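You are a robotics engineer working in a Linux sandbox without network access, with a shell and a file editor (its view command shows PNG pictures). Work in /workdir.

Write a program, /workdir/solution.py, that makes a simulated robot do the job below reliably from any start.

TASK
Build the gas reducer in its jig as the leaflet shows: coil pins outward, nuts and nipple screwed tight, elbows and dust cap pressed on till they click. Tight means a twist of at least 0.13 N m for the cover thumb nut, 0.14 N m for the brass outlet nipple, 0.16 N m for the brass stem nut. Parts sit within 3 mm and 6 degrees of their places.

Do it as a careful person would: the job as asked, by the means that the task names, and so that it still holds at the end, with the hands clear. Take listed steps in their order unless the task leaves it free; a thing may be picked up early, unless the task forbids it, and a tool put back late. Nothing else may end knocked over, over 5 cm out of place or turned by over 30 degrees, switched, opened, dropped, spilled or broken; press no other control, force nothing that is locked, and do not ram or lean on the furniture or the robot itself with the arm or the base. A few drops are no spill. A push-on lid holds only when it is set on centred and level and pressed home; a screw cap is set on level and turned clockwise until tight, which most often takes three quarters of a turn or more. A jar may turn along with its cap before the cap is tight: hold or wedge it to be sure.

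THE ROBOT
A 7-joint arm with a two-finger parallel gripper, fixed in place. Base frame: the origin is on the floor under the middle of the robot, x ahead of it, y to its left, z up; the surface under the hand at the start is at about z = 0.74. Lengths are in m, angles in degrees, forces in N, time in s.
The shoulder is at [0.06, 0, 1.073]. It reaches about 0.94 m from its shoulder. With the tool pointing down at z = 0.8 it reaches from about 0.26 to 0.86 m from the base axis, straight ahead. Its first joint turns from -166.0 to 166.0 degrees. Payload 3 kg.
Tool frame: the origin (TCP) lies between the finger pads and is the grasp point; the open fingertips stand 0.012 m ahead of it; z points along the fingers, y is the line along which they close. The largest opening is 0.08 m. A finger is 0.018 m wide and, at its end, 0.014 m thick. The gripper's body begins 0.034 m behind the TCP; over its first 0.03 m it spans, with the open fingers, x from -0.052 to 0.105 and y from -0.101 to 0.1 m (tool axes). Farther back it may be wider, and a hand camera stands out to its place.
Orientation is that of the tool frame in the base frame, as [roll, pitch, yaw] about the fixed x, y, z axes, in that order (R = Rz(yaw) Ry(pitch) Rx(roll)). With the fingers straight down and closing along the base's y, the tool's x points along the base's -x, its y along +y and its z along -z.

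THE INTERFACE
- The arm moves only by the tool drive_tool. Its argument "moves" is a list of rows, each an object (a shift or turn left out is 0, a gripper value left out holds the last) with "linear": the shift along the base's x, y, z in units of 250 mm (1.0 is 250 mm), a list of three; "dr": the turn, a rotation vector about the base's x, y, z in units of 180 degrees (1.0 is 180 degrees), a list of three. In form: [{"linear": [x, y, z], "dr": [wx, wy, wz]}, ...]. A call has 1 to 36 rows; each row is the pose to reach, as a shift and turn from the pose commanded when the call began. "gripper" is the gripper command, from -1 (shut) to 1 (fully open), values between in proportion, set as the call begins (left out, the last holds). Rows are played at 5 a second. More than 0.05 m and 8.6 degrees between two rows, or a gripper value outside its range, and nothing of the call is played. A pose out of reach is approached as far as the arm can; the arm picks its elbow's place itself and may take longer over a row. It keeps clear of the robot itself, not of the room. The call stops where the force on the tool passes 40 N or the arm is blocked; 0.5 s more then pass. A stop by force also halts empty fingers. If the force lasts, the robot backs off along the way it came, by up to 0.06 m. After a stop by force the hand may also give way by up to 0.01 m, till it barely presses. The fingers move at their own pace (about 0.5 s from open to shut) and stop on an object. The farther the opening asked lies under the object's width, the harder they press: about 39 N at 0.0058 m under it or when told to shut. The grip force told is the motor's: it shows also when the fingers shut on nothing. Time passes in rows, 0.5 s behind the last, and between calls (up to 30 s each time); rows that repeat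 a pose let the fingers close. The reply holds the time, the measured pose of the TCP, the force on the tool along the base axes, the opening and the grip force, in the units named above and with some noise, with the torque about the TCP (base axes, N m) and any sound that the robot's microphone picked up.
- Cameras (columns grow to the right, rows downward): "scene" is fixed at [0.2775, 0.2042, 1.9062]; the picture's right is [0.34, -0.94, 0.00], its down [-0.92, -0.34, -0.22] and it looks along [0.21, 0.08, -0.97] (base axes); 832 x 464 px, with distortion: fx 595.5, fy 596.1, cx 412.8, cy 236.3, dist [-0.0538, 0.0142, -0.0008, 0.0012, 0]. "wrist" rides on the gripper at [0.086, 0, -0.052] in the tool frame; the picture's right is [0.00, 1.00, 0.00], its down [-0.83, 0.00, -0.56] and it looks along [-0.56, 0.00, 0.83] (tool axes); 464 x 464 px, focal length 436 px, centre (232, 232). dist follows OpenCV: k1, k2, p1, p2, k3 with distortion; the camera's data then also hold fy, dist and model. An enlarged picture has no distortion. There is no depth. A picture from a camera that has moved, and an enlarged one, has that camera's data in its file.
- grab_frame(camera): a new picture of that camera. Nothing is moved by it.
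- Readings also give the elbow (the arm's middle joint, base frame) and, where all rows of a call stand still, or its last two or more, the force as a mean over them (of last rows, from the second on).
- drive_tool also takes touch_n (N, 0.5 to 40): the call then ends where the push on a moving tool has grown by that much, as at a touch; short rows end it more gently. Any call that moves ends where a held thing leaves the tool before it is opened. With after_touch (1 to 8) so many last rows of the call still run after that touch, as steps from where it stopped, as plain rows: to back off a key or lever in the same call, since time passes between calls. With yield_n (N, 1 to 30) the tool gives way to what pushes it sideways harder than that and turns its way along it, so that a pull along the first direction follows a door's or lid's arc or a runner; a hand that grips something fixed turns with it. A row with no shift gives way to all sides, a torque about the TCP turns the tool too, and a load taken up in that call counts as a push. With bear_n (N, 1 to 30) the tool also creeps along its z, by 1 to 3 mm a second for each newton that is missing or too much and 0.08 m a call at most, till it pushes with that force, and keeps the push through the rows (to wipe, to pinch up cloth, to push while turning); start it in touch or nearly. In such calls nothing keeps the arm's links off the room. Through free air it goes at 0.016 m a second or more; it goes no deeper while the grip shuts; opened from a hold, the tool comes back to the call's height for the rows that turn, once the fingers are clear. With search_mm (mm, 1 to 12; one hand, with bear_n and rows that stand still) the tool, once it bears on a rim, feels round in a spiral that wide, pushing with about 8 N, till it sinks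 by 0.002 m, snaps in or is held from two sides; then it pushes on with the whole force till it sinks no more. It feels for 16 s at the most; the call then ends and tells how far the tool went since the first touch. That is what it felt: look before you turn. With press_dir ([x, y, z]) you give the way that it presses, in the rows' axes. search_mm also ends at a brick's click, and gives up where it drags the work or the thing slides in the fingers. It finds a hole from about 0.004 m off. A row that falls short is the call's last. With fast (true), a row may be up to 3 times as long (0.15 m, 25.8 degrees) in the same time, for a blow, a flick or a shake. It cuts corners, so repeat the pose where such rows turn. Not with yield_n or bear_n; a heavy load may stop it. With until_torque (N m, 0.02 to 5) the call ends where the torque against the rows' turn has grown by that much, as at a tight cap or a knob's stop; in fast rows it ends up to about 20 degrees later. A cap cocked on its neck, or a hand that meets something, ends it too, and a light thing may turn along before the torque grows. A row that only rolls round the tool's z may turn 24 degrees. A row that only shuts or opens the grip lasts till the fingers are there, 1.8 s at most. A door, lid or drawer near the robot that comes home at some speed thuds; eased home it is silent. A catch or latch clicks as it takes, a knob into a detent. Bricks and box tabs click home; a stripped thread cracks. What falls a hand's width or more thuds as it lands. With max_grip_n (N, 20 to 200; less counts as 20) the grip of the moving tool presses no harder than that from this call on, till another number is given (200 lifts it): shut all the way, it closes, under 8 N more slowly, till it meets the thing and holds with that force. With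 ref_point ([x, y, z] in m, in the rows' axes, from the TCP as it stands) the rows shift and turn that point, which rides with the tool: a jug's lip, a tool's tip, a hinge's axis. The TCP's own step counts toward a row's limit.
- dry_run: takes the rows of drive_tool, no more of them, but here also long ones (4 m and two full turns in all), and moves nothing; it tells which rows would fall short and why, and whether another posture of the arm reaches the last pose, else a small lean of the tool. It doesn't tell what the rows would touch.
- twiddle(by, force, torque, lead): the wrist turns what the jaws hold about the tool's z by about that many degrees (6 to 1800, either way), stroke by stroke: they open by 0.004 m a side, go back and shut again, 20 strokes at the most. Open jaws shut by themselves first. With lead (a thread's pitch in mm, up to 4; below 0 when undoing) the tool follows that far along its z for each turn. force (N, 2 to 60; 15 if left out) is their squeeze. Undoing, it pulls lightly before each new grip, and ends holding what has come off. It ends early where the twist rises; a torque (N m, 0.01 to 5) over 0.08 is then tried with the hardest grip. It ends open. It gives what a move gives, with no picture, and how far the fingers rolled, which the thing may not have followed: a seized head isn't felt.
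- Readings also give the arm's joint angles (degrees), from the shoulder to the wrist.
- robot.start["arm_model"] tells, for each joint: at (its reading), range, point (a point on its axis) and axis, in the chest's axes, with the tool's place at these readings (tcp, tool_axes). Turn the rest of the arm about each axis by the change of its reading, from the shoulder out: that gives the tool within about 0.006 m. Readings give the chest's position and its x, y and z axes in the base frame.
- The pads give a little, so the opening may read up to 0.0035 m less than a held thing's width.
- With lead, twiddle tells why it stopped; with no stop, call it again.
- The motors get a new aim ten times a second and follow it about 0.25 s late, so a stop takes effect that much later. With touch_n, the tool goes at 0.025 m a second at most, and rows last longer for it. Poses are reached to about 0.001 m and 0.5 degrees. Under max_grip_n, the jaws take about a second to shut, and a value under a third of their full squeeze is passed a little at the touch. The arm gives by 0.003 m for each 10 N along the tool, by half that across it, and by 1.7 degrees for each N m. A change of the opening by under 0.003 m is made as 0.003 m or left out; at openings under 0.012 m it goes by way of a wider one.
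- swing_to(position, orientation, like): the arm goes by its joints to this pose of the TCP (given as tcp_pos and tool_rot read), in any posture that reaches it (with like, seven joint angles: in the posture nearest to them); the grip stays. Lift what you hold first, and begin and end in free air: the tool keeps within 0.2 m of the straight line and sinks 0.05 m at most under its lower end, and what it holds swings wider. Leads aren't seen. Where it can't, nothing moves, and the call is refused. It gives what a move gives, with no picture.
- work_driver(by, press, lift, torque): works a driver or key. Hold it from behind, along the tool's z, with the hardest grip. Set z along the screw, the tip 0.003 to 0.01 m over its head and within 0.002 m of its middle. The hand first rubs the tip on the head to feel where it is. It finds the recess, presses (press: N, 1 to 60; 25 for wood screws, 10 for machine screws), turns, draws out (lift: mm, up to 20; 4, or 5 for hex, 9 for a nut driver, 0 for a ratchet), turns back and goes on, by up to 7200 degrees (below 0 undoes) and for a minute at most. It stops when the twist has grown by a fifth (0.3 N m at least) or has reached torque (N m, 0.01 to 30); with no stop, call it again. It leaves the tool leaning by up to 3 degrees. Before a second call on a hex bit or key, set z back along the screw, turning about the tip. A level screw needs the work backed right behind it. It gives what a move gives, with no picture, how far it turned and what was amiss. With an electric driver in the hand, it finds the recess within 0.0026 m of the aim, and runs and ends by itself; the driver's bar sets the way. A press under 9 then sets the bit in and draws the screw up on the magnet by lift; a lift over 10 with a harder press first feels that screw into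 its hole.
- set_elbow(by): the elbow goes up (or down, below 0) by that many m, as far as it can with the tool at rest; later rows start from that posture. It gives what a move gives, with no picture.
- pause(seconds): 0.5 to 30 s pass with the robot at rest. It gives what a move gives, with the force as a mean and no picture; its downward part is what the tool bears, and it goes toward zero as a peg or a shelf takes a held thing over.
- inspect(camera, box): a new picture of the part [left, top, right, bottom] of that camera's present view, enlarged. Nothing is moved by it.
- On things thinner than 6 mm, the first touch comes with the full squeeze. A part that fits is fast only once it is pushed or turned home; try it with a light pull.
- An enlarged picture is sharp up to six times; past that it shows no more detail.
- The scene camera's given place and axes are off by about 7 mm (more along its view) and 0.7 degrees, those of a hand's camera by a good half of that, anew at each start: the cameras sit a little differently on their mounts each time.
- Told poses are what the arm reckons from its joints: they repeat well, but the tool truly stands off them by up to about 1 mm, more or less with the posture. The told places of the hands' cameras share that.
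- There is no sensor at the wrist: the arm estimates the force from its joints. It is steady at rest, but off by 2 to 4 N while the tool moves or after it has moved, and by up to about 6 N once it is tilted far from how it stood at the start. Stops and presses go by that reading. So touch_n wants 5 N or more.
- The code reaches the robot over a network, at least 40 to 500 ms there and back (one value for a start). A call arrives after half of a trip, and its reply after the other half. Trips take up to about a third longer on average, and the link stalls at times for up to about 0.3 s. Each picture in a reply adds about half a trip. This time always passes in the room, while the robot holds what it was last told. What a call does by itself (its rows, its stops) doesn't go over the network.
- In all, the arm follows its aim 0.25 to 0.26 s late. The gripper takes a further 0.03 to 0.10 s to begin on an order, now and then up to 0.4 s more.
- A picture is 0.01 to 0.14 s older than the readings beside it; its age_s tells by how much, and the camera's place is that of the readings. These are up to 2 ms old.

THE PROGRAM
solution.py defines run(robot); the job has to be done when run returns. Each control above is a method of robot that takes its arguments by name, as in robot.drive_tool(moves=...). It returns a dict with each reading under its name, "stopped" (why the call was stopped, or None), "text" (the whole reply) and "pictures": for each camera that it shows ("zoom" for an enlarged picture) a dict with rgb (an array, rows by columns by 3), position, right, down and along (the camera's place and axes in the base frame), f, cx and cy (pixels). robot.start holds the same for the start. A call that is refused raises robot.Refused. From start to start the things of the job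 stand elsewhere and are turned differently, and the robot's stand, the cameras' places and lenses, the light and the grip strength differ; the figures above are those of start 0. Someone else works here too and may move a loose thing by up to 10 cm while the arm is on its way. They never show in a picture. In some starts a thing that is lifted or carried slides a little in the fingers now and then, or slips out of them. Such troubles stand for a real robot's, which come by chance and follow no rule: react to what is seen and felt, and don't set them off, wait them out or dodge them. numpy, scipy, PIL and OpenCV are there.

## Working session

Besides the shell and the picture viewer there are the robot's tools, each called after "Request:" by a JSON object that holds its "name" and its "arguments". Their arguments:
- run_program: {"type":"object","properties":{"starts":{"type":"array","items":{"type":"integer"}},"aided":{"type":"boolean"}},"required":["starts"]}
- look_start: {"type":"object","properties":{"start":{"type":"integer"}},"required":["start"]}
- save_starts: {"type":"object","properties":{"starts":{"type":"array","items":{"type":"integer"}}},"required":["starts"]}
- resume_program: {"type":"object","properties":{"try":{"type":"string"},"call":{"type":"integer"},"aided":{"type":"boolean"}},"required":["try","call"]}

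Start 0 reads:
time: 0.0
tcp_pos: [0.2175, 0.3262, 1.022]
tool_rot: [179.9, 0.0, 180.0]
contact_force: [0.0, 0.0, 0.0]
wrist_torque: [0.0, 0.0, 0.0]
finger_gap: 0.0799
gripper_force: 0.0
joint angles: [63.2, -29.6, 1.0, 155.7, 0.7, 53.8, 63.7]
elbow: [0.021, -0.0749, 1.3879]
chest position: [0.0001, -0.0001, 1.0729]
chest axes: [[1.0, 0.0004, 0.0], [-0.0004, 1.0, 0.0], [0.0, 0.0, 1.0]]
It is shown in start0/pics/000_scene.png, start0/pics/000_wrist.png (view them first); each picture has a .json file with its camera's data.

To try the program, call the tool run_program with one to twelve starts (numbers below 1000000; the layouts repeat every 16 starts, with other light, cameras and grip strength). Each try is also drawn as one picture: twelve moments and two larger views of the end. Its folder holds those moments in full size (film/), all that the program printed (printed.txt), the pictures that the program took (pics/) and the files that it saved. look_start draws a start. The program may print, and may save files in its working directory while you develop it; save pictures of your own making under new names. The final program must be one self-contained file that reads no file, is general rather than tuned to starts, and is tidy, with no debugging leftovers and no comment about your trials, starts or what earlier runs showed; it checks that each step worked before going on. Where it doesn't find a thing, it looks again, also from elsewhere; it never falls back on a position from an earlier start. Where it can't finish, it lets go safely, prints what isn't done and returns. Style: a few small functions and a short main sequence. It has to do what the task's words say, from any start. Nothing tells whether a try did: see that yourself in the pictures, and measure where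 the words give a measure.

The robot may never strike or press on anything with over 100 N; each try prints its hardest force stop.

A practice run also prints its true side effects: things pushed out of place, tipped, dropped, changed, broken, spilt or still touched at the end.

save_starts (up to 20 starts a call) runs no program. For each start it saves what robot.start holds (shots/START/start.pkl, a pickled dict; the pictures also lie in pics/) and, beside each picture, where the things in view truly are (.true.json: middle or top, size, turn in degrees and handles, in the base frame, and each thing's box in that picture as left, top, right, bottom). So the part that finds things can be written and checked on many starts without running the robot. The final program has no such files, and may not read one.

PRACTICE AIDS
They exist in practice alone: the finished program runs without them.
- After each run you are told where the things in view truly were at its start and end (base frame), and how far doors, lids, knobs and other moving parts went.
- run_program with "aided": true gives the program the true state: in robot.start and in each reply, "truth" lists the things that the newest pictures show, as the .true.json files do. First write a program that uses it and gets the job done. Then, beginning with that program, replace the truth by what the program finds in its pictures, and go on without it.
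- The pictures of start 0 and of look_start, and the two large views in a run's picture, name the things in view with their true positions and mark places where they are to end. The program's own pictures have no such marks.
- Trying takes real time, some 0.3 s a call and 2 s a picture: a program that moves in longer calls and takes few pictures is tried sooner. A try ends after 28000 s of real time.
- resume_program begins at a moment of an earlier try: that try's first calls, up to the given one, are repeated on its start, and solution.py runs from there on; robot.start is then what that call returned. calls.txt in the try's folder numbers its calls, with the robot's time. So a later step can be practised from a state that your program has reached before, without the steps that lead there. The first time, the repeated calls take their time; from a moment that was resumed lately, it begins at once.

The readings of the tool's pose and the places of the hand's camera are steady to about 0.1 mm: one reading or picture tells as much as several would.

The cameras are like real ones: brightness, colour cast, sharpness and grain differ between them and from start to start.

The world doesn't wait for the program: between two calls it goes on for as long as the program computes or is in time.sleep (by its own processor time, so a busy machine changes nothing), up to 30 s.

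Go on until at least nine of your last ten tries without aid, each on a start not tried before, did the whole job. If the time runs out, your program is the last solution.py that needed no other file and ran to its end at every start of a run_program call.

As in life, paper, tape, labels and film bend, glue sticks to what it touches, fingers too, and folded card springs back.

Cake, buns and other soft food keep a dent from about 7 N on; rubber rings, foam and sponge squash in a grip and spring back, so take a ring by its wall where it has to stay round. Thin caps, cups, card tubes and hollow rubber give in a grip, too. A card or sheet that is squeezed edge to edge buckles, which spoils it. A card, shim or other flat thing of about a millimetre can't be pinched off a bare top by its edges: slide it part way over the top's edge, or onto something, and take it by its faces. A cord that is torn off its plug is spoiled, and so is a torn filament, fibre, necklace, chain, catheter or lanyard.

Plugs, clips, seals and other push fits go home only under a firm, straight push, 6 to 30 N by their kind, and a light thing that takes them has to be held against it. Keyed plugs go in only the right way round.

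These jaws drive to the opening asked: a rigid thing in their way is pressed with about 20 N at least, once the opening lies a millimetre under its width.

```bash
cd /workdir; ls -laR . | head -50; cat start0/pics/*.json; nproc; python3 -V
```

```text
.:
total 16
drwxr-xr-x  4 agent agent 4096 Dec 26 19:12 .
drwxr-xr-x 22 root  root  4096 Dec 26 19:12 ..
drwxr-xr-x  2 agent agent 4096 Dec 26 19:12 pics
drwxr-xr-x  3 agent agent 4096 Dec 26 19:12 start0

./pics:
total 8
drwxr-xr-x 2 agent agent 4096 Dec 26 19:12 .
drwxr-xr-x 4 agent agent 4096 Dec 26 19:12 ..

./start0:
total 12
drwxr-xr-x 3 agent agent 4096 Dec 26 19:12 .
drwxr-xr-x 4 agent agent 4096 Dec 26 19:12 ..
drwxr-xr-x 2 agent agent 4096 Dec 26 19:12 pics

./start0/pics:
total 840
drwxr-xr-x 2 agent agent   4096 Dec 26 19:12 .
drwxr-xr-x 3 agent agent   4096 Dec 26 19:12 ..
-rw-r--r-- 1 agent agent    276 Jan  1  1970 000_scene.json
-rw-r--r-- 1 agent agent 553404 Jan  1  1970 000_scene.png
-rw-r--r-- 1 agent agent    194 Jan  1  1970 000_wrist.json
-rw-r--r-- 1 agent agent 286240 Jan  1  1970 000_wrist.png
{"position": [0.2775, 0.2042, 1.9062], "right": [0.3445, -0.9388, 0.0], "down": [-0.9153, -0.3359, -0.2222], "along": [0.2086, 0.0765, -0.975], "f": 595.5, "cx": 412.8, "cy": 236.3, "fy": 596.1, "dist": [-0.0538, 0.0142, -0.0008, 0.0012, 0], "model": "radial", "age_s": 0.081}{"position": [0.1308, 0.3267, 1.0732], "right": [-0.0025, 1.0, 0.0005], "down": [0.8268, 0.0018, 0.5625], "along": [0.5625, 0.0019, -0.8268], "f": 436.2, "cx": 232.0, "cy": 232.0, "age_s": 0.03}2
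Python 3.13.15
```

View /workdir/start0/pics/000_scene.png

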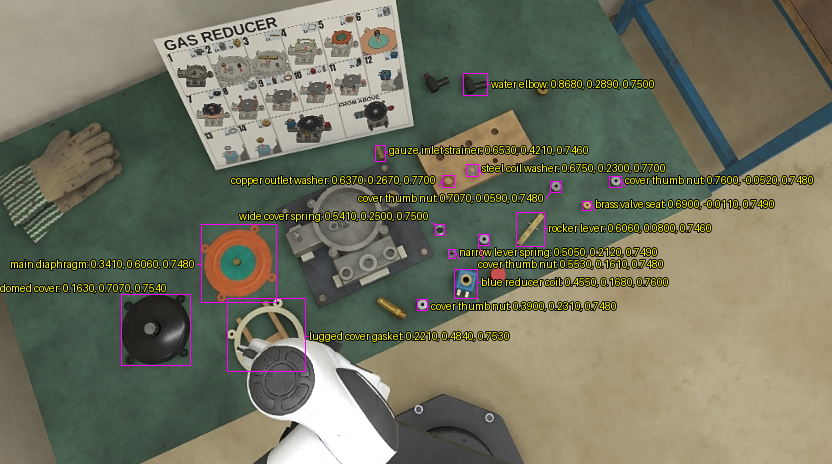

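View /workdir/start0/pics/000_wrist.png

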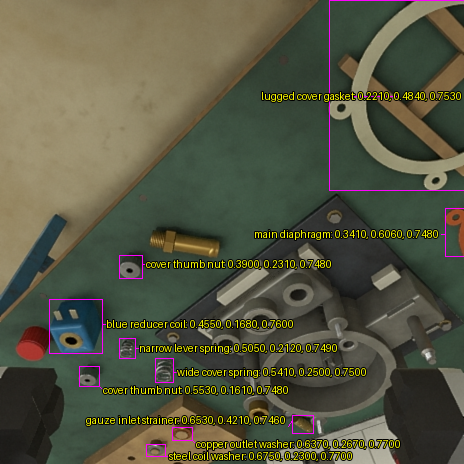

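Request:
{"name": "save_starts", "arguments": {"starts": [0,1,2,3,4,5,6,7,8,9,10,11,12,13,14,15]}}

```text
shots/0: start.pkl, pics/000_scene.true.json, pics/000_wrist.true.json
shots/1: start.pkl, pics/000_scene.true.json, pics/000_wrist.true.json
shots/2: start.pkl, pics/000_scene.true.json, pics/000_wrist.true.json
shots/3: start.pkl, pics/000_scene.true.json, pics/000_wrist.true.json
shots/4: start.pkl, pics/000_scene.true.json, pics/000_wrist.true.json
shots/5: start.pkl, pics/000_scene.true.json, pics/000_wrist.true.json
shots/6: start.pkl, pics/000_scene.true.json, pics/000_wrist.true.json
shots/7: start.pkl, pics/000_scene.true.json, pics/000_wrist.true.json
shots/8: start.pkl, pics/000_scene.true.json, pics/000_wrist.true.json
shots/9: start.pkl, pics/000_scene.true.json, pics/000_wrist.true.json
shots/10: start.pkl, pics/000_scene.true.json, pics/000_wrist.true.json
shots/11: start.pkl, pics/000_scene.true.json, pics/000_wrist.true.json
shots/12: start.pkl, pics/000_scene.true.json, pics/000_wrist.true.json
shots/13: start.pkl, pics/000_scene.true.json, pics/000_wrist.true.json
shots/14: start.pkl, pics/000_scene.true.json, pics/000_wrist.true.json
shots/15: start.pkl, pics/000_scene.true.json, pics/000_wrist.true.json
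```

```bash
cd /workdir; ls -R shots/0; cat shots/0/pics/000_scene.true.json; python3 -c "
import pickle
s=pickle.load(open('shots/0/start.pkl','rb'))
for k,v in s.items():
    if k!='pictures': print(k,v)
for k,v in s['pictures'].items():
    print(k,{a:(b if a!='rgb' else b.shape) for a,b in v.items()})
"; pip list 2>/dev/null
```

```text
shots/0:
pics
start.pkl

shots/0/pics:
000_scene.json
000_scene.png
000_scene.true.json
000_wrist.json
000_wrist.png
000_wrist.true.json
{"time_s": 0.0, "things": [{"name": "brass valve seat", "centre": [0.69, -0.011, 0.749], "size": [0.016, 0.016, 0.018], "yaw": 5.0, "tilt": 0, "foot_top_z": [0.74, 0.758], "box": [582, 201, 591, 210]}, {"name": "narrow lever spring", "centre": [0.505, 0.212, 0.749], "size": [0.014, 0.014, 0.018], "yaw": 70.0, "tilt": 0, "foot_top_z": [0.74, 0.758], "box": [448, 249, 455, 258]}, {"name": "rocker lever", "centre": [0.606, 0.08, 0.746], "size": [0.08, 0.026, 0.012], "yaw": 161.0, "tilt": 0, "foot_top_z": [0.74, 0.752], "box": [516, 212, 544, 246]}, {"name": "lugged cover gasket", "centre": [0.221, 0.484, 0.753], "size": [0.136, 0.136, 0.002], "yaw": -35.0, "tilt": 0, "foot_top_z": [0.752, 0.753], "box": [227, 298, 305, 371]}, {"name": "main diaphragm", "centre": [0.341, 0.606, 0.748], "size": [0.136, 0.136, 0.016], "yaw": -48.0, "tilt": 0, "foot_top_z": [0.74, 0.756], "box": [201, 224, 276, 302]}, {"name": "wide cover spring", "centre": [0.541, 0.25, 0.75], "size": [0.019, 0.019, 0.02], "yaw": 120.0, "tilt": 0, "foot_top_z": [0.74, 0.76], "box": [435, 224, 444, 235]}, {"name": "domed cover", "centre": [0.163, 0.707, 0.754], "size": [0.136, 0.136, 0.028], "yaw": -62.0, "tilt": 0, "foot_top_z": [0.74, 0.768], "box": [121, 294, 190, 365]}, {"name": "copper outlet washer", "centre": [0.637, 0.267, 0.77],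 "size": [0.025, 0.025, 0.002], "yaw": -44.0, "tilt": 0, "foot_top_z": [0.769, 0.771], "box": [442, 175, 454, 187]}, {"name": "gauze inlet strainer", "centre": [0.653, 0.421, 0.746], "size": [0.012, 0.012, 0.03], "yaw": 135.0, "tilt": 90, "foot_top_z": [0.737, 0.754], "box": [375, 145, 385, 161]}, {"name": "blue reducer coil", "centre": [0.455, 0.168, 0.76], "size": [0.036, 0.051, 0.04], "yaw": -83.0, "tilt": 0, "foot_top_z": [0.74, 0.779], "box": [454, 269, 477, 298]}, {"name": "steel coil washer", "centre": [0.675, 0.23, 0.77], "size": [0.024, 0.024, 0.002], "yaw": -44.0, "tilt": 0, "foot_top_z": [0.769, 0.771], "box": [466, 164, 478, 176]}, {"name": "cover thumb nut", "centre": [0.39, 0.231, 0.748], "size": [0.02, 0.02, 0.016], "yaw": 50.0, "tilt": 0, "foot_top_z": [0.74, 0.756], "box": [417, 299, 427, 310]}, {"name": "cover thumb nut", "centre": [0.76, -0.052, 0.748], "size": [0.02, 0.02, 0.016], "yaw": -18.0, "tilt": 0, "foot_top_z": [0.74, 0.756], "box": [609, 176, 621, 187]}, {"name": "cover thumb nut", "centre": [0.707, 0.059, 0.748], "size": [0.02, 0.02, 0.016], "yaw": 162.0, "tilt": 0, "foot_top_z": [0.74, 0.756], "box": [550, 181, 561, 192]}, {"name": "cover thumb nut", "centre": [0.553, 0.161, 0.748], "size": [0.02, 0.02, 0.016], "yaw": 99.0, "tilt": 0, "foot_top_z": [0.74, 0.756], "box": [478, 234, 489, 245]}, {"name": "water elbow", "centre": [0.868, 0.289, 0.75], "size": [0.022, 0.047, 0.042], "yaw": -54.0, "tilt": 90, "foot_top_z": [0.737, 0.763], "box": [463, 73, 487, 95]}]}stopped None
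text time: 0.0
tcp_pos: [0.2175, 0.3262, 1.022]
tool_rot: [179.9, 0.0, 180.0]
contact_force: [0.0, 0.0, 0.0]
wrist_torque: [0.0, 0.0, 0.0]
finger_gap: 0.0799
gripper_force: 0.0
joint angles: [63.2, -29.6, 1.0, 155.7, 0.7, 53.8, 63.7]
elbow: [0.021, -0.0749, 1.3879]
chest position: [0.0001, -0.0001, 1.0729]
chest axes: [[1.0, 0.0004, 0.0], [-0.0004, 1.0, 0.0], [0.0, 0.0, 1.0]]
time 0.0
tcp_pos [0.2175, 0.3262, 1.022]
tool_rot [179.9, 0.0, 180.0]
contact_force [0.0, 0.0, 0.0]
wrist_torque [0.0, 0.0, 0.0]
finger_gap 0.0799
gripper_force 0.0
joint angles [63.2, -29.6, 1.0, 155.7, 0.7, 53.8, 63.7]
elbow [0.021, -0.0749, 1.3879]
chest position [0.0001, -0.0001, 1.0729]
chest axes [[1.0, 0.0004, 0.0], [-0.0004, 1.0, 0.0], [0.0, 0.0, 1.0]]
arm_model {'at': [63.17, -29.64, 1.04, 155.74, 0.66, 53.83, 63.68], 'range': [[-164.0, 164.0], [-99.0, 99.0], [-164.0, 164.0], [6.0, 174.0], [-164.0, 164.0], [-33.0, 179.0], [-209.0, 119.0]], 'point': [[0.06, 0.0, 0.0], [0.06, 0.0, 0.0], [-0.0105, -0.1395, 0.2747], [0.0205, -0.0748, 0.3154], [0.1787, 0.2473, 0.1558], [0.1787, 0.2473, 0.1558], [0.2177, 0.3263, 0.0489]], 'axis': [[0.0, 0.0, 1.0], [-0.8924, 0.4513, 0.0], [-0.2232, -0.4413, 0.8692], [-0.8994, 0.4371, -0.009], [0.358, 0.7243, -0.5893], [-0.8964, 0.4432, 0.0003], [0.0003, 0.0011, -1.0]], 'slides': [False, False, False, False, False, False, False], 'tcp': [0.2177, 0.3264, -0.0511], 'tool_axes': [[-1.0, -0.0002, -0.0003], [-0.0002, 1.0, 0.0011], [0.0003, 0.0011, -1.0]]}
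scene {'position': array([0.2775, 0.2042, 1.9062]), 'right': array([ 0.3445, -0.9388,  0.    ]), 'down': array([-0.9153, -0.3359, -0.2222]), 'along': array([ 0.2086,  0.0765, -0.975 ]), 'f': 595.5, 'cx': 412.8, 'cy': 236.3, 'fy': 596.1, 'dist': array([-0.0538,  0.0142, -0.0008,  0.0012,  0.    ]), 'model': 'radial', 'age_s': 0.081, 'rgb': (464, 832, 3)}
wrist {'position': array([0.1308, 0.3267, 1.0732]), 'right': array([-2.5e-03,  1.0e+00,  5.0e-04]), 'down': array([0.8268, 0.0018, 0.5625]), 'along': array([ 0.5625,  0.0019, -0.8268]), 'f': 436.2, 'cx': 232.0, 'cy': 232.0, 'age_s': 0.03, 'rgb': (464, 464, 3)}
```

View /workdir/pics/all0.png

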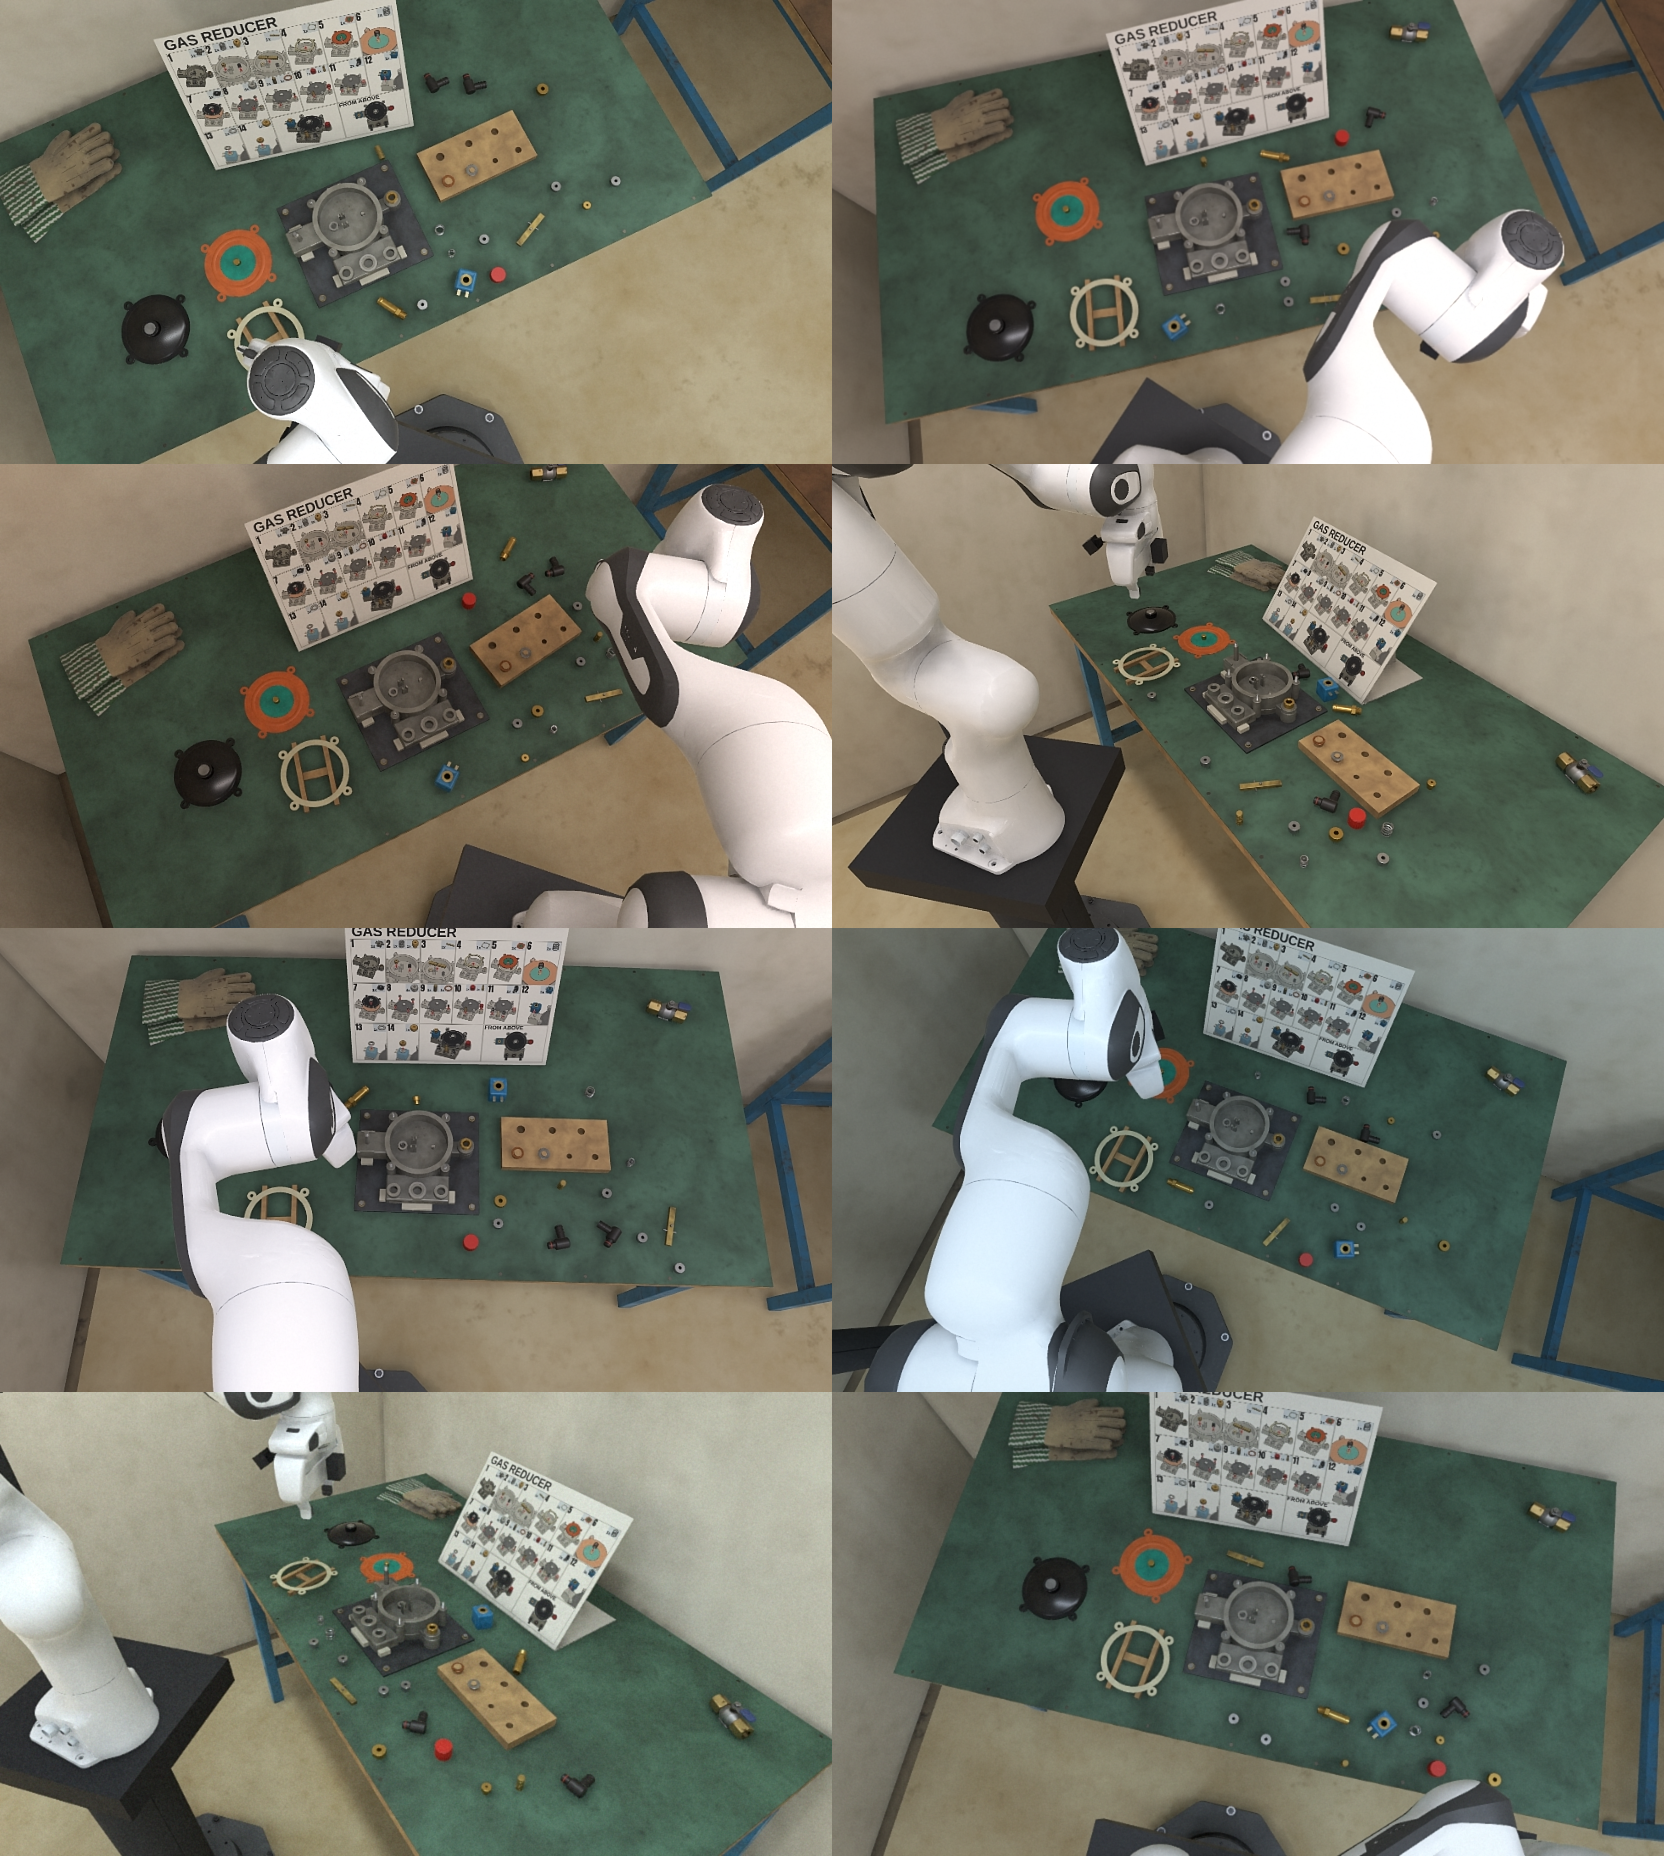

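View /workdir/pics/all1.png

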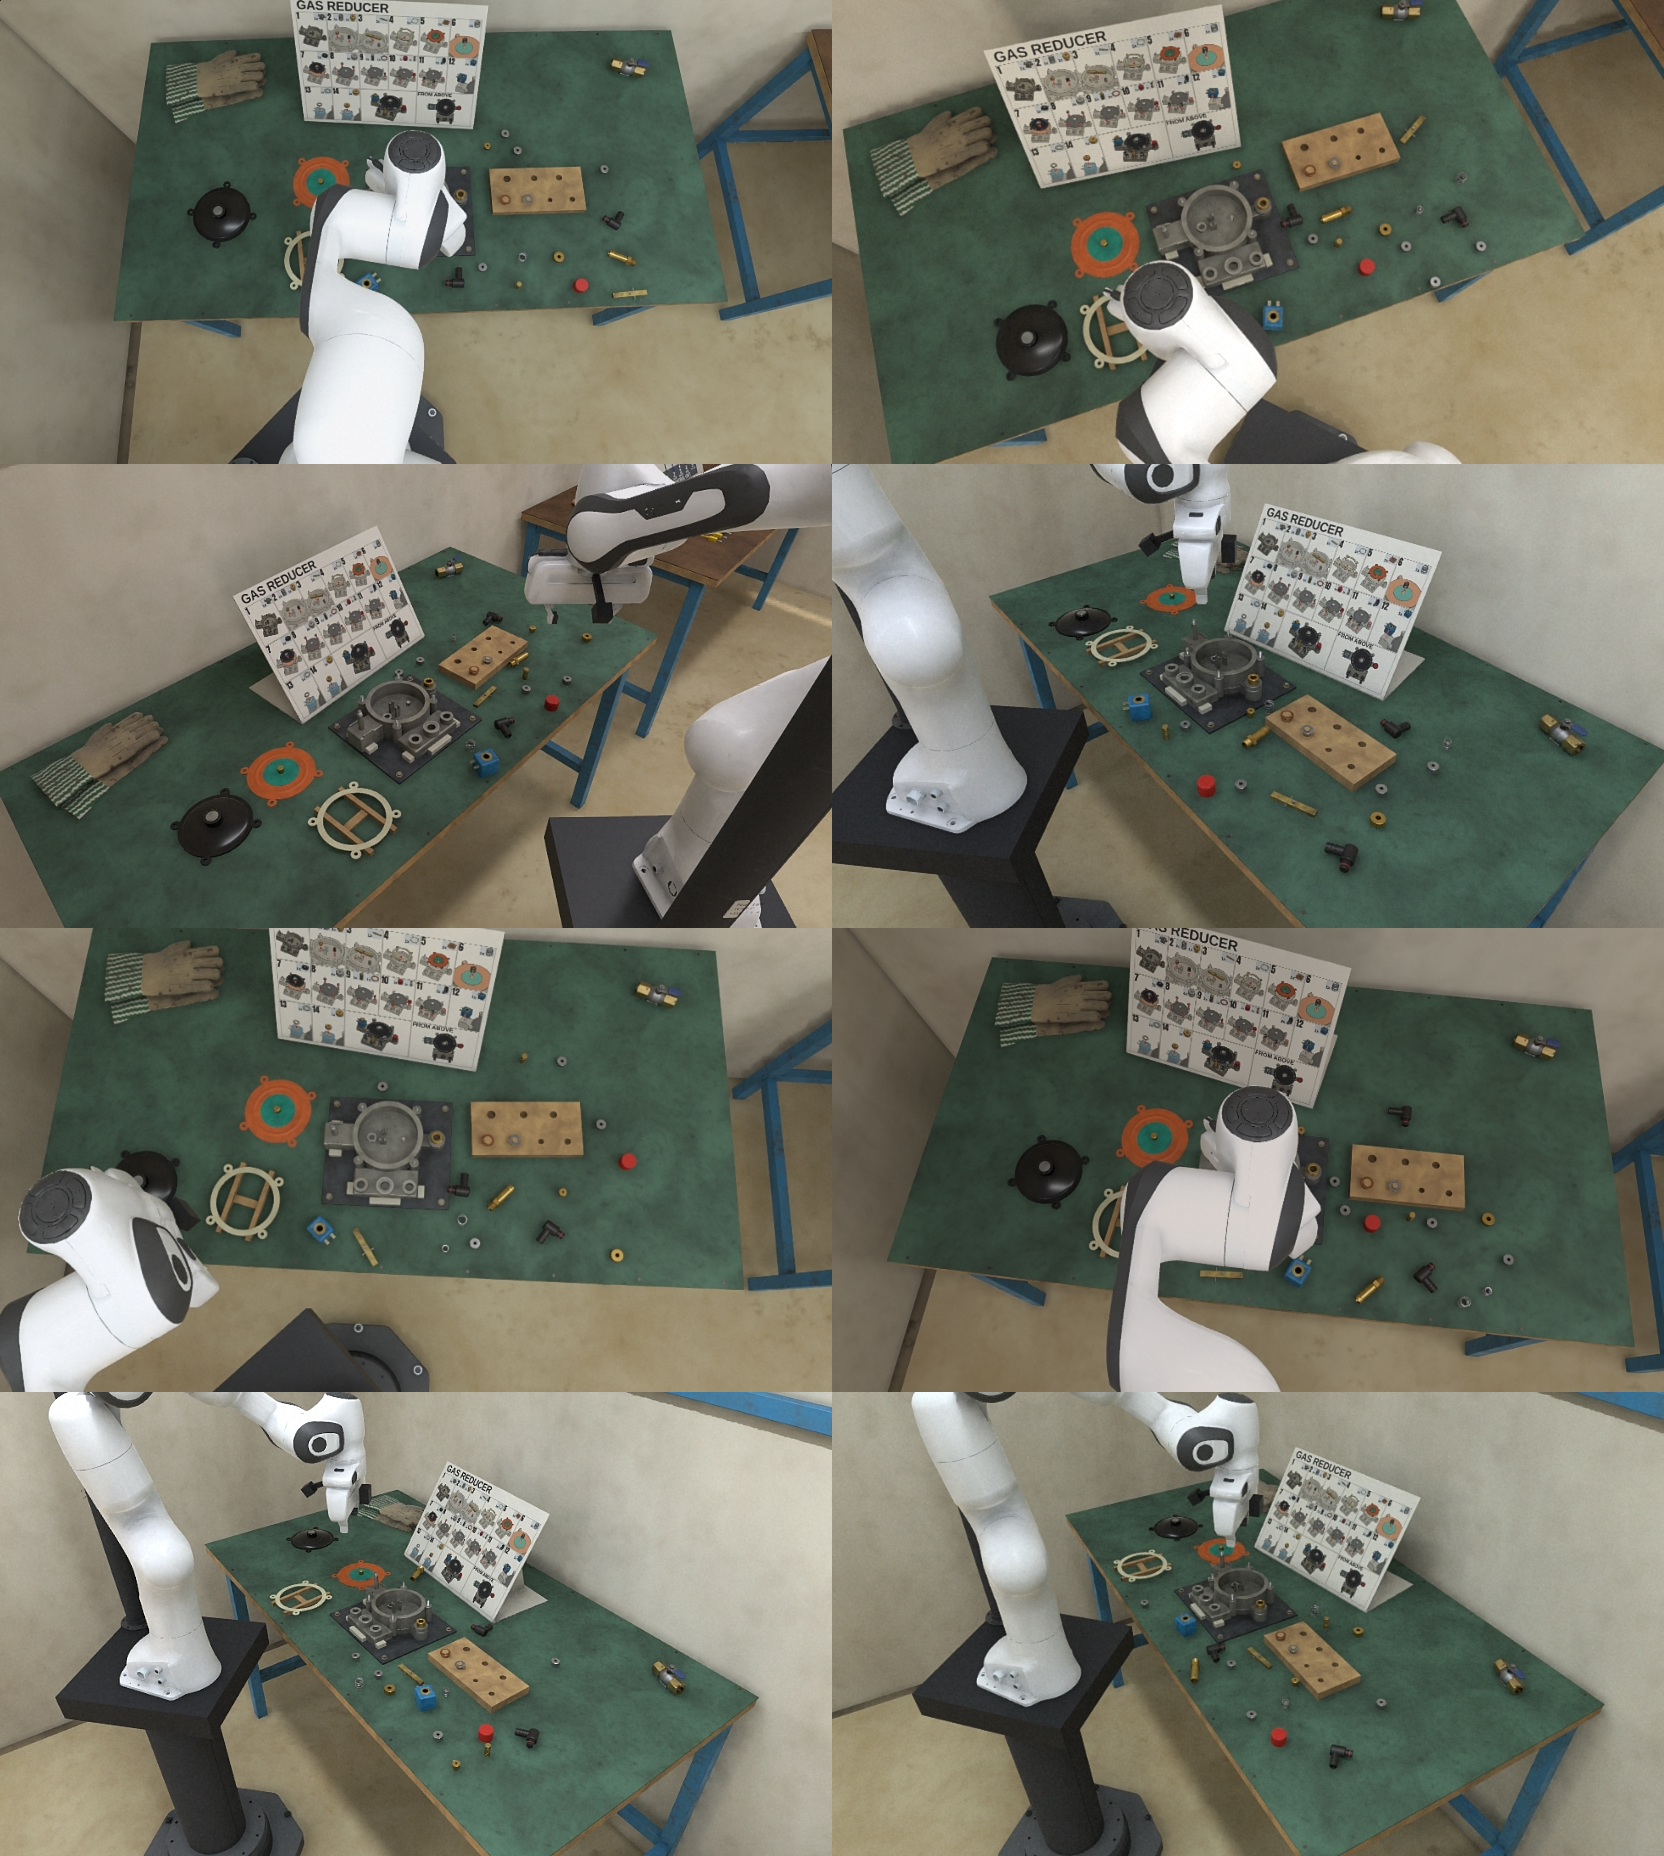

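```bash
mkdir -p /workdir/dev; cd /workdir; cat > dev/base0.py <<'EOF'
import numpy as np, pickle, cv2, json
from scipy.spatial.transform import Rotation as Rot

def rot_of(r): return Rot.from_euler('xyz', r['tool_rot'], degrees=True).as_matrix()
def Rz(a): return Rot.from_euler('z', a, degrees=True).as_matrix()
def Ry(a): return Rot.from_euler('y', a, degrees=True).as_matrix()
def Rx(a): return Rot.from_euler('x', a, degrees=True).as_matrix()
DOWN=np.diag([-1.,1,-1])
def down(yaw=0,pitch=0): return Rz(yaw)@Ry(pitch)@DOWN
class Arm:
    def __init__(s,robot):
        s.r=robot; s.last=robot.start; s.n=0
    @property
    def p(s): return np.array(s.last['tcp_pos'],float)
    @property
    def R(s): return rot_of(s.last)
    def go(s,p,R=None,step=0.045,**kw):
        R=s.R if R is None else R
        d=np.array(p)-s.p; w=Rot.from_matrix(R@s.R.T).as_rotvec(degrees=True)
        n=int(max(1,np.ceil(np.linalg.norm(d)/step),np.ceil(np.linalg.norm(w)/8.3)))
        rows=[dict(linear=(d*k/n/.25).tolist(),dr=(w*k/n/180).tolist()) for k in range(1,n+1)]
        s.last=s.r.drive_tool(moves=rows[:36],**kw)
        return s.last
    def save(s,name,r):
        pickle.dump(r,open(name+'.pkl','wb'))
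        for k,v in r.get('pictures',{}).items():
            cv2.imwrite(f'{name}_{k}.png',v['rgb'][...,::-1])
EOF
cat dev/base0.py > solution.py; cat >> solution.py <<'EOF'
def run(robot):
    print([a for a in dir(robot) if not a.startswith('_')])
    A=Arm(robot)
    print(json.dumps(robot.start.get('truth'))[:6000])
    r=robot.inspect(camera='scene',box=[150,0,420,175]); A.save('leaf',r); print(r['text'])
    print({k:(v if k!='rgb' else v.shape) for k,v in r['pictures']['zoom'].items()})
    r=robot.inspect(camera='scene',box=[270,160,440,310]); A.save('jig',r)
    r=A.go([0.55,0.47,0.98],down(45,-8)); print(r['text']); print(r.keys(), r['pictures'].keys())
    r=robot.grab_frame(camera='wrist'); A.save('w1',r); print(r['text'])
    for i,b in enumerate([[0,0,232,232],[232,0,464,232],[0,150,232,382],[232,150,464,382]]):
        r=robot.inspect(camera='wrist',box=b); A.save(f'z{i}',r)
        print({k:(v if k!='rgb' else v.shape) for k,v in r['pictures']['zoom'].items()})
    print(r['text'])
EOF
```

```text
(no output)
```

Request:
{"name": "run_program", "arguments": {"starts": [0], "aided": true}}

```text
start 0: the program ran to its end; ended at 3 s after 8 calls; force stops 0; side effects: none; picture: runs/002_start0/film.png
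truly, at the start (base frame, m): brass valve seat middle [0.69, -0.011, 0.749], turned 5.0 degrees; narrow lever spring middle [0.505, 0.212, 0.749], turned 70.0 degrees; rocker lever middle [0.606, 0.08, 0.746], turned 161.0 degrees; lugged cover gasket middle [0.221, 0.484, 0.753], turned -35.0 degrees; main diaphragm middle [0.341, 0.606, 0.748], turned -48.0 degrees; wide cover spring middle [0.541, 0.25, 0.75], turned 120.0 degrees; domed cover middle [0.163, 0.707, 0.754], turned -62.0 degrees; copper outlet washer middle [0.637, 0.267, 0.77], turned -44.0 degrees; gauze inlet strainer middle [0.653, 0.421, 0.746], turned 135.0 degrees; blue reducer coil middle [0.455, 0.168, 0.76], turned -83.0 degrees; steel coil washer middle [0.675, 0.23, 0.77], turned -44.0 degrees; cover thumb nut middle [0.39, 0.231, 0.748], turned 50.0 degrees; cover thumb nut middle [0.76, -0.052, 0.748], turned -18.0 degrees; cover thumb nut middle [0.707, 0.059, 0.748], turned 162.0 degrees; cover thumb nut middle [0.553, 0.161, 0.748], turned 99.0 degrees; water elbow middle [0.868, 0.289, 0.75], turned -54.0 degrees
truly, at the end (base frame, m): brass valve seat middle [0.69, -0.011, 0.749], turned 5.0 degrees; narrow lever spring middle [0.505, 0.212, 0.749], turned 70.0 degrees; rocker lever middle [0.606, 0.08, 0.746], turned 161.0 degrees; lugged cover gasket middle [0.221, 0.484, 0.753], turned -35.0 degrees; main diaphragm middle [0.341, 0.606, 0.748], turned -48.0 degrees; wide cover spring middle [0.541, 0.25, 0.75], turned 120.0 degrees; domed cover middle [0.163, 0.707, 0.754], turned -62.0 degrees; copper outlet washer middle [0.637, 0.267, 0.77], turned -44.0 degrees; gauze inlet strainer middle [0.653, 0.421, 0.746], turned 135.0 degrees; blue reducer coil middle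 [0.455, 0.168, 0.76], turned -83.0 degrees; steel coil washer middle [0.675, 0.23, 0.77], turned -44.0 degrees; cover thumb nut middle [0.76, -0.052, 0.748], turned -18.0 degrees; cover thumb nut middle [0.707, 0.059, 0.748], turned 162.0 degrees; cover thumb nut middle [0.553, 0.161, 0.748], turned 99.0 degrees; water elbow middle [0.868, 0.289, 0.75], turned -54.0 degrees; water elbow middle [0.844, 0.366, 0.75], turned -42.0 degrees
tre": [0.707, 0.059, 0.748], "size": [0.02, 0.02, 0.016], "yaw": 162.0, "tilt": 0, "foot_top_z": [0.74, 0.756]}, {"name": "cover thumb nut", "centre": [0.553, 0.161, 0.748], "size": [0.02, 0.02, 0.016], "yaw": 99.0, "tilt": 0, "foot_top_z": [0.74, 0.756]}, {"name": "water elbow", "centre": [0.868, 0.289, 0.75], "size": [0.022, 0.047, 0.042], "yaw": -54.0, "tilt": 90, "foot_top_z": [0.737, 0.763]}]
2.57 times; it has an f, cx and cy of its own
{'position': array([0.2775, 0.2042, 1.9062]), 'right': array([ 0.3445, -0.9388,  0.    ]), 'down': array([-0.9153, -0.3359, -0.2222]), 'along': array([ 0.2086,  0.0765, -0.975 ]), 'f': 1532.9, 'cx': 751.3, 'cy': 618.3, 'age_s': 0.064, 'rgb': (461, 832, 3)}
time: 2.5
tcp_pos: [0.5502, 0.4705, 0.98]
tool_rot: [180.0, 7.9, -134.8]
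contact_force: [-0.9, -1.2, 0.4]
wrist_torque: [0.03, -0.05, -0.14]
finger_gap: 0.0799
gripper_force: 0.1
joint angles: [51.7, 24.1, -8.9, 101.5, 5.3, 46.8, -4.7]
elbow: [0.1959, 0.1519, 1.328]
joints allow a turn about the tool's z of: [150.0, -240.0]
chest position: [-0.0, -0.0001, 1.0729]
chest axes: [[1.0, 0.0, 0.0001], [0.0, 1.0, 0.0], [-0.0001, 0.0, 1.0]]
dict_keys(['stopped', 'text', 'time', 'tcp_pos', 'tool_rot', 'contact_force', 'wrist_torque', 'finger_gap', 'gripper_force', 'joint angles', 'elbow', "joints allow a turn about the tool's z of", 'chest position', 'chest axes', 'truth', 'pictures']) dict_keys([])
taken
{'position': array([0.4845, 0.4044, 1.0181]), 'right': array([-7.090e-01,  7.052e-01,  2.000e-04]), 'down': array([0.5232, 0.5259, 0.6706]), 'along': array([ 0.4728,  0.4755, -0.7419]), 'f': 872.5, 'cx': 464.0, 'cy': 464.0, 'age_s': 0.045, 'rgb': (464, 464, 3)}
{'position': array([0.4843, 0.4046, 1.0181]), 'right': array([-7.087e-01,  7.055e-01,  4.000e-04]), 'down': array([0.523 , 0.5251, 0.6714]), 'along': array([ 0.4735,  0.476 , -0.7411]), 'f': 872.5, 'cx': 0.0, 'cy': 464.0, 'age_s': 0.025, 'rgb': (464, 464, 3)}
{'position': array([0.4841, 0.4046, 1.0183]), 'right': array([-7.085e-01,  7.057e-01,  5.000e-04]), 'down': array([0.5229, 0.5245, 0.672 ]), 'along': array([ 0.474 ,  0.4763, -0.7406]), 'f': 872.5, 'cx': 464.0, 'cy': 164.0, 'age_s': 0.038, 'rgb': (464, 464, 3)}
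{'position': array([0.484 , 0.4047, 1.0183]), 'right': array([-7.084e-01,  7.058e-01,  4.000e-04]), 'down': array([0.5228, 0.5243, 0.6722]), 'along': array([ 0.4742,  0.4763, -0.7404]), 'f': 872.5, 'cx': 0.0, 'cy': 164.0, 'age_s': 0.017, 'rgb': (464, 464, 3)}
2.00 times; it has an f, cx and cy of its own
```

```bash
cd /workdir; ls -R runs/002_start0; cat runs/002_start0/calls.txt; head -c 1200 runs/002_start0/printed.txt
```

```text
runs/002_start0:
calls.txt
film
film.png
jig.pkl
jig_zoom.png
leaf.pkl
leaf_zoom.png
pics
printed.txt
solution.py
w1.pkl
w1_wrist.png
z0.pkl
z0_zoom.png
z1.pkl
z1_zoom.png
z2.pkl
z2_zoom.png
z3.pkl
z3_zoom.png

runs/002_start0/film:
00_0s.png
01_0s.png
02_0s.png
03_0s.png
04_0s.png
05_0s.png
06_3s.png
07_3s.png
08_3s.png
09_3s.png
10_3s.png
11_3s.png

runs/002_start0/pics:
000_scene.json
000_scene.png
000_wrist.json
000_wrist.png
001_zoom.json
001_zoom.png
002_zoom.json
002_zoom.png
004_wrist.json
004_wrist.png
005_zoom.json
005_zoom.png
006_zoom.json
006_zoom.png
007_zoom.json
007_zoom.png
008_zoom.json
008_zoom.png
1 0.1 s inspect
2 0.1 s inspect
3 2.5 s drive_tool
4 2.6 s grab_frame
5 2.7 s inspect
6 2.7 s inspect
7 2.8 s inspect
8 2.9 s inspect
['Refused', 'start']
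[{"name": "brass valve seat", "centre": [0.69, -0.011, 0.749], "size": [0.016, 0.016, 0.018], "yaw": 5.0, "tilt": 0, "foot_top_z": [0.74, 0.758]}, {"name": "narrow lever spring", "centre": [0.505, 0.212, 0.749], "size": [0.014, 0.014, 0.018], "yaw": 70.0, "tilt": 0, "foot_top_z": [0.74, 0.758]}, {"name": "rocker lever", "centre": [0.606, 0.08, 0.746], "size": [0.08, 0.026, 0.012], "yaw": 161.0, "tilt": 0, "foot_top_z": [0.74, 0.752]}, {"name": "lugged cover gasket", "centre": [0.221, 0.484, 0.753], "size": [0.136, 0.136, 0.002], "yaw": -35.0, "tilt": 0, "foot_top_z": [0.752, 0.753]}, {"name": "main diaphragm", "centre": [0.341, 0.606, 0.748], "size": [0.136, 0.136, 0.016], "yaw": -48.0, "tilt": 0, "foot_top_z": [0.74, 0.756]}, {"name": "wide cover spring", "centre": [0.541, 0.25, 0.75], "size": [0.019, 0.019, 0.02], "yaw": 120.0, "tilt": 0, "foot_top_z": [0.74, 0.76]}, {"name": "domed cover", "centre": [0.163, 0.707, 0.754], "size": [0.136, 0.136, 0.028], "yaw": -62.0, "tilt": 0, "foot_top_z": [0.74, 0.768]}, {"name": "copper outlet washer", "centre": [0.637, 0.267, 0.77], "size": [0.025, 0.025, 0.002], "yaw": -44.0, "tilt": 0, "foot_top_z": [0.769, 0.771]}, {"
```

View /workdir/runs/002_start0/film.png

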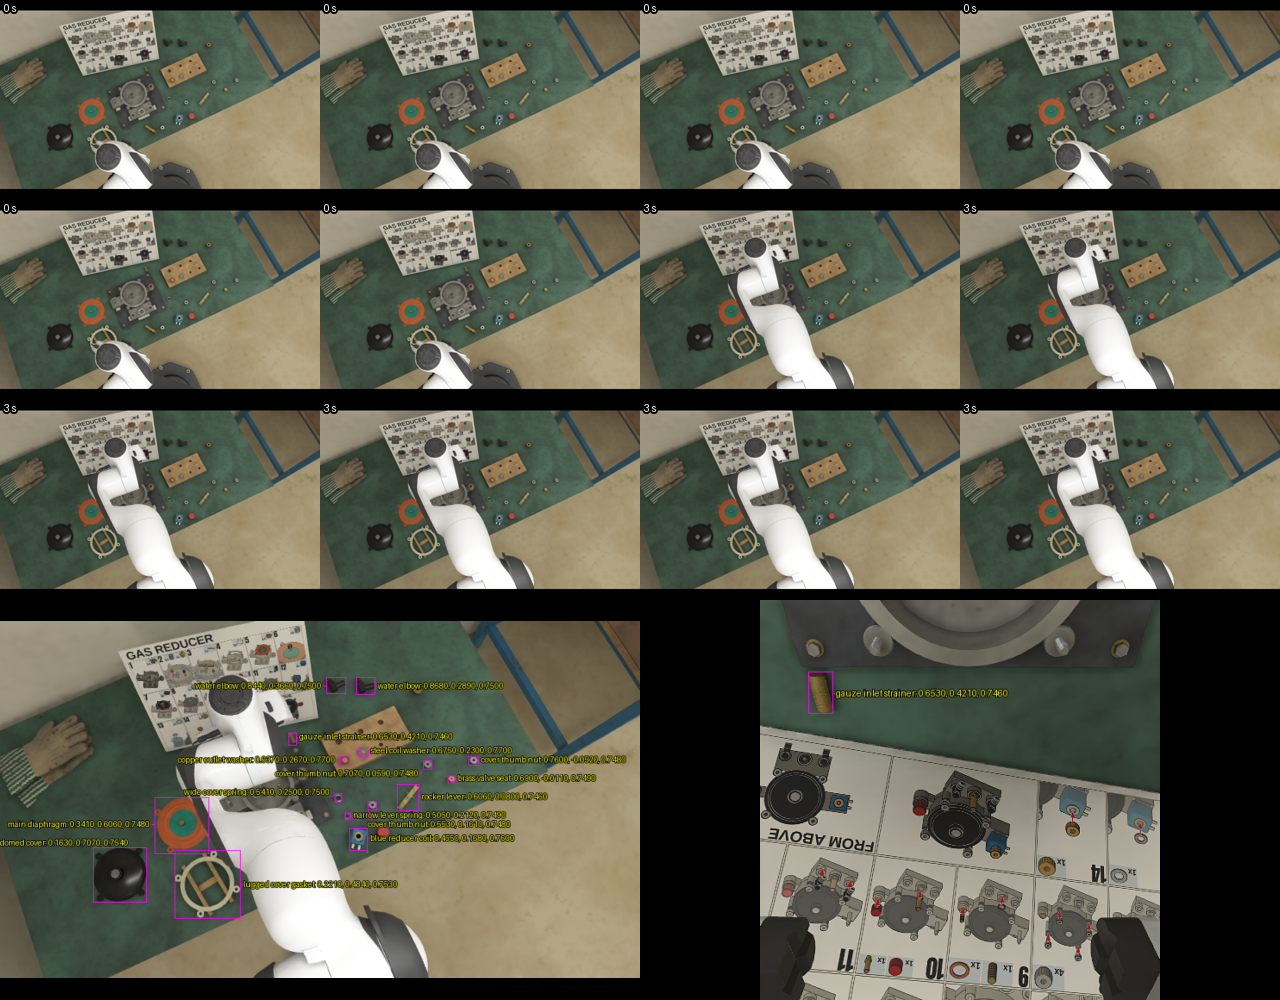

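```bash
cd /workdir; cat dev/base0.py > solution.py; cat >> solution.py <<'EOF'
def run(robot):
    A=Arm(robot)
    r=A.go([0.50,0.43,1.08],down(40,-12)); print(r['text'])
    robot.pause(seconds=0.5)
    r=robot.grab_frame(camera='wrist'); A.save('w1',r)
    for j in range(4):
      for i in range(4):
        r=robot.inspect(camera='wrist',box=[i*116,j*116,i*116+116,j*116+116]); A.save(f'z{j}{i}',r)
EOF
```

```text
(no output)
```

Request:
{"name": "run_program", "arguments": {"starts": [0]}}

```text
start 0: the program ran to its end; ended at 5 s after 19 calls; force stops 0; side effects: none; picture: runs/003_start0/film.png
truly, at the start (base frame, m): brass valve seat middle [0.69, -0.011, 0.749], turned 5.0 degrees; narrow lever spring middle [0.505, 0.212, 0.749], turned 70.0 degrees; rocker lever middle [0.606, 0.08, 0.746], turned 161.0 degrees; lugged cover gasket middle [0.221, 0.484, 0.753], turned -35.0 degrees; main diaphragm middle [0.341, 0.606, 0.748], turned -48.0 degrees; wide cover spring middle [0.541, 0.25, 0.75], turned 120.0 degrees; domed cover middle [0.163, 0.707, 0.754], turned -62.0 degrees; copper outlet washer middle [0.637, 0.267, 0.77], turned -44.0 degrees; gauze inlet strainer middle [0.653, 0.421, 0.746], turned 135.0 degrees; blue reducer coil middle [0.455, 0.168, 0.76], turned -83.0 degrees; steel coil washer middle [0.675, 0.23, 0.77], turned -44.0 degrees; cover thumb nut middle [0.39, 0.231, 0.748], turned 50.0 degrees; cover thumb nut middle [0.76, -0.052, 0.748], turned -18.0 degrees; cover thumb nut middle [0.707, 0.059, 0.748], turned 162.0 degrees; cover thumb nut middle [0.553, 0.161, 0.748], turned 99.0 degrees; water elbow middle [0.868, 0.289, 0.75], turned -54.0 degrees
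truly, at the end (base frame, m): brass valve seat middle [0.69, -0.011, 0.749], turned 5.0 degrees; narrow lever spring middle [0.505, 0.212, 0.749], turned 70.0 degrees; rocker lever middle [0.606, 0.08, 0.746], turned 161.0 degrees; lugged cover gasket middle [0.221, 0.484, 0.753], turned -35.0 degrees; main diaphragm middle [0.341, 0.606, 0.748], turned -48.0 degrees; wide cover spring middle [0.541, 0.25, 0.75], turned 120.0 degrees; domed cover middle [0.163, 0.707, 0.754], turned -62.0 degrees; copper outlet washer middle [0.637, 0.267, 0.77], turned -44.0 degrees; gauze inlet strainer middle [0.653, 0.421, 0.746], turned 135.0 degrees; blue reducer coil middle [0.455, 0.168, 0.76], turned -83.0 degrees; steel coil washer middle [0.675, 0.23, 0.77], turned -44.0 degrees; cover thumb nut middle [0.39, 0.231, 0.748], turned 50.0 degrees; cover thumb nut middle [0.76, -0.052, 0.748], turned -18.0 degrees; cover thumb nut middle [0.707, 0.059, 0.748], turned 162.0 degrees; cover thumb nut middle [0.553, 0.161, 0.748], turned 99.0 degrees; water elbow middle [0.868, 0.289, 0.75], turned -54.0 degrees
time: 2.7
tcp_pos: [0.4997, 0.4307, 1.08]
tool_rot: [179.8, 11.9, -140.1]
contact_force: [0.1, -0.6, -0.1]
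wrist_torque: [0.04, 0.0, -0.03]
finger_gap: 0.0799
gripper_force: 0.1
joint angles: [55.2, 5.4, -10.9, 113.9, 0.4, 48.9, 4.3]
elbow: [0.1359, 0.0819, 1.38]
joints allow a turn about the tool's z of: [110.0, -210.0]
chest position: [0.0001, -0.0001, 1.0729]
chest axes: [[1.0, 0.0, 0.0], [0.0, 1.0, 0.0], [0.0, 0.0, 1.0]]
```

```bash
cd /workdir; python3 -c "
import cv2,numpy as np
d='runs/003_start0/'
im=np.vstack([np.hstack([cv2.imread(d+f'z{j}{i}_zoom.png') for i in range(4)]) for j in range(4)])
cv2.imwrite('pics/leaf.png',im[::-1,::-1]); print(im.shape)
"
```

```text
(1856, 1856, 3)
```

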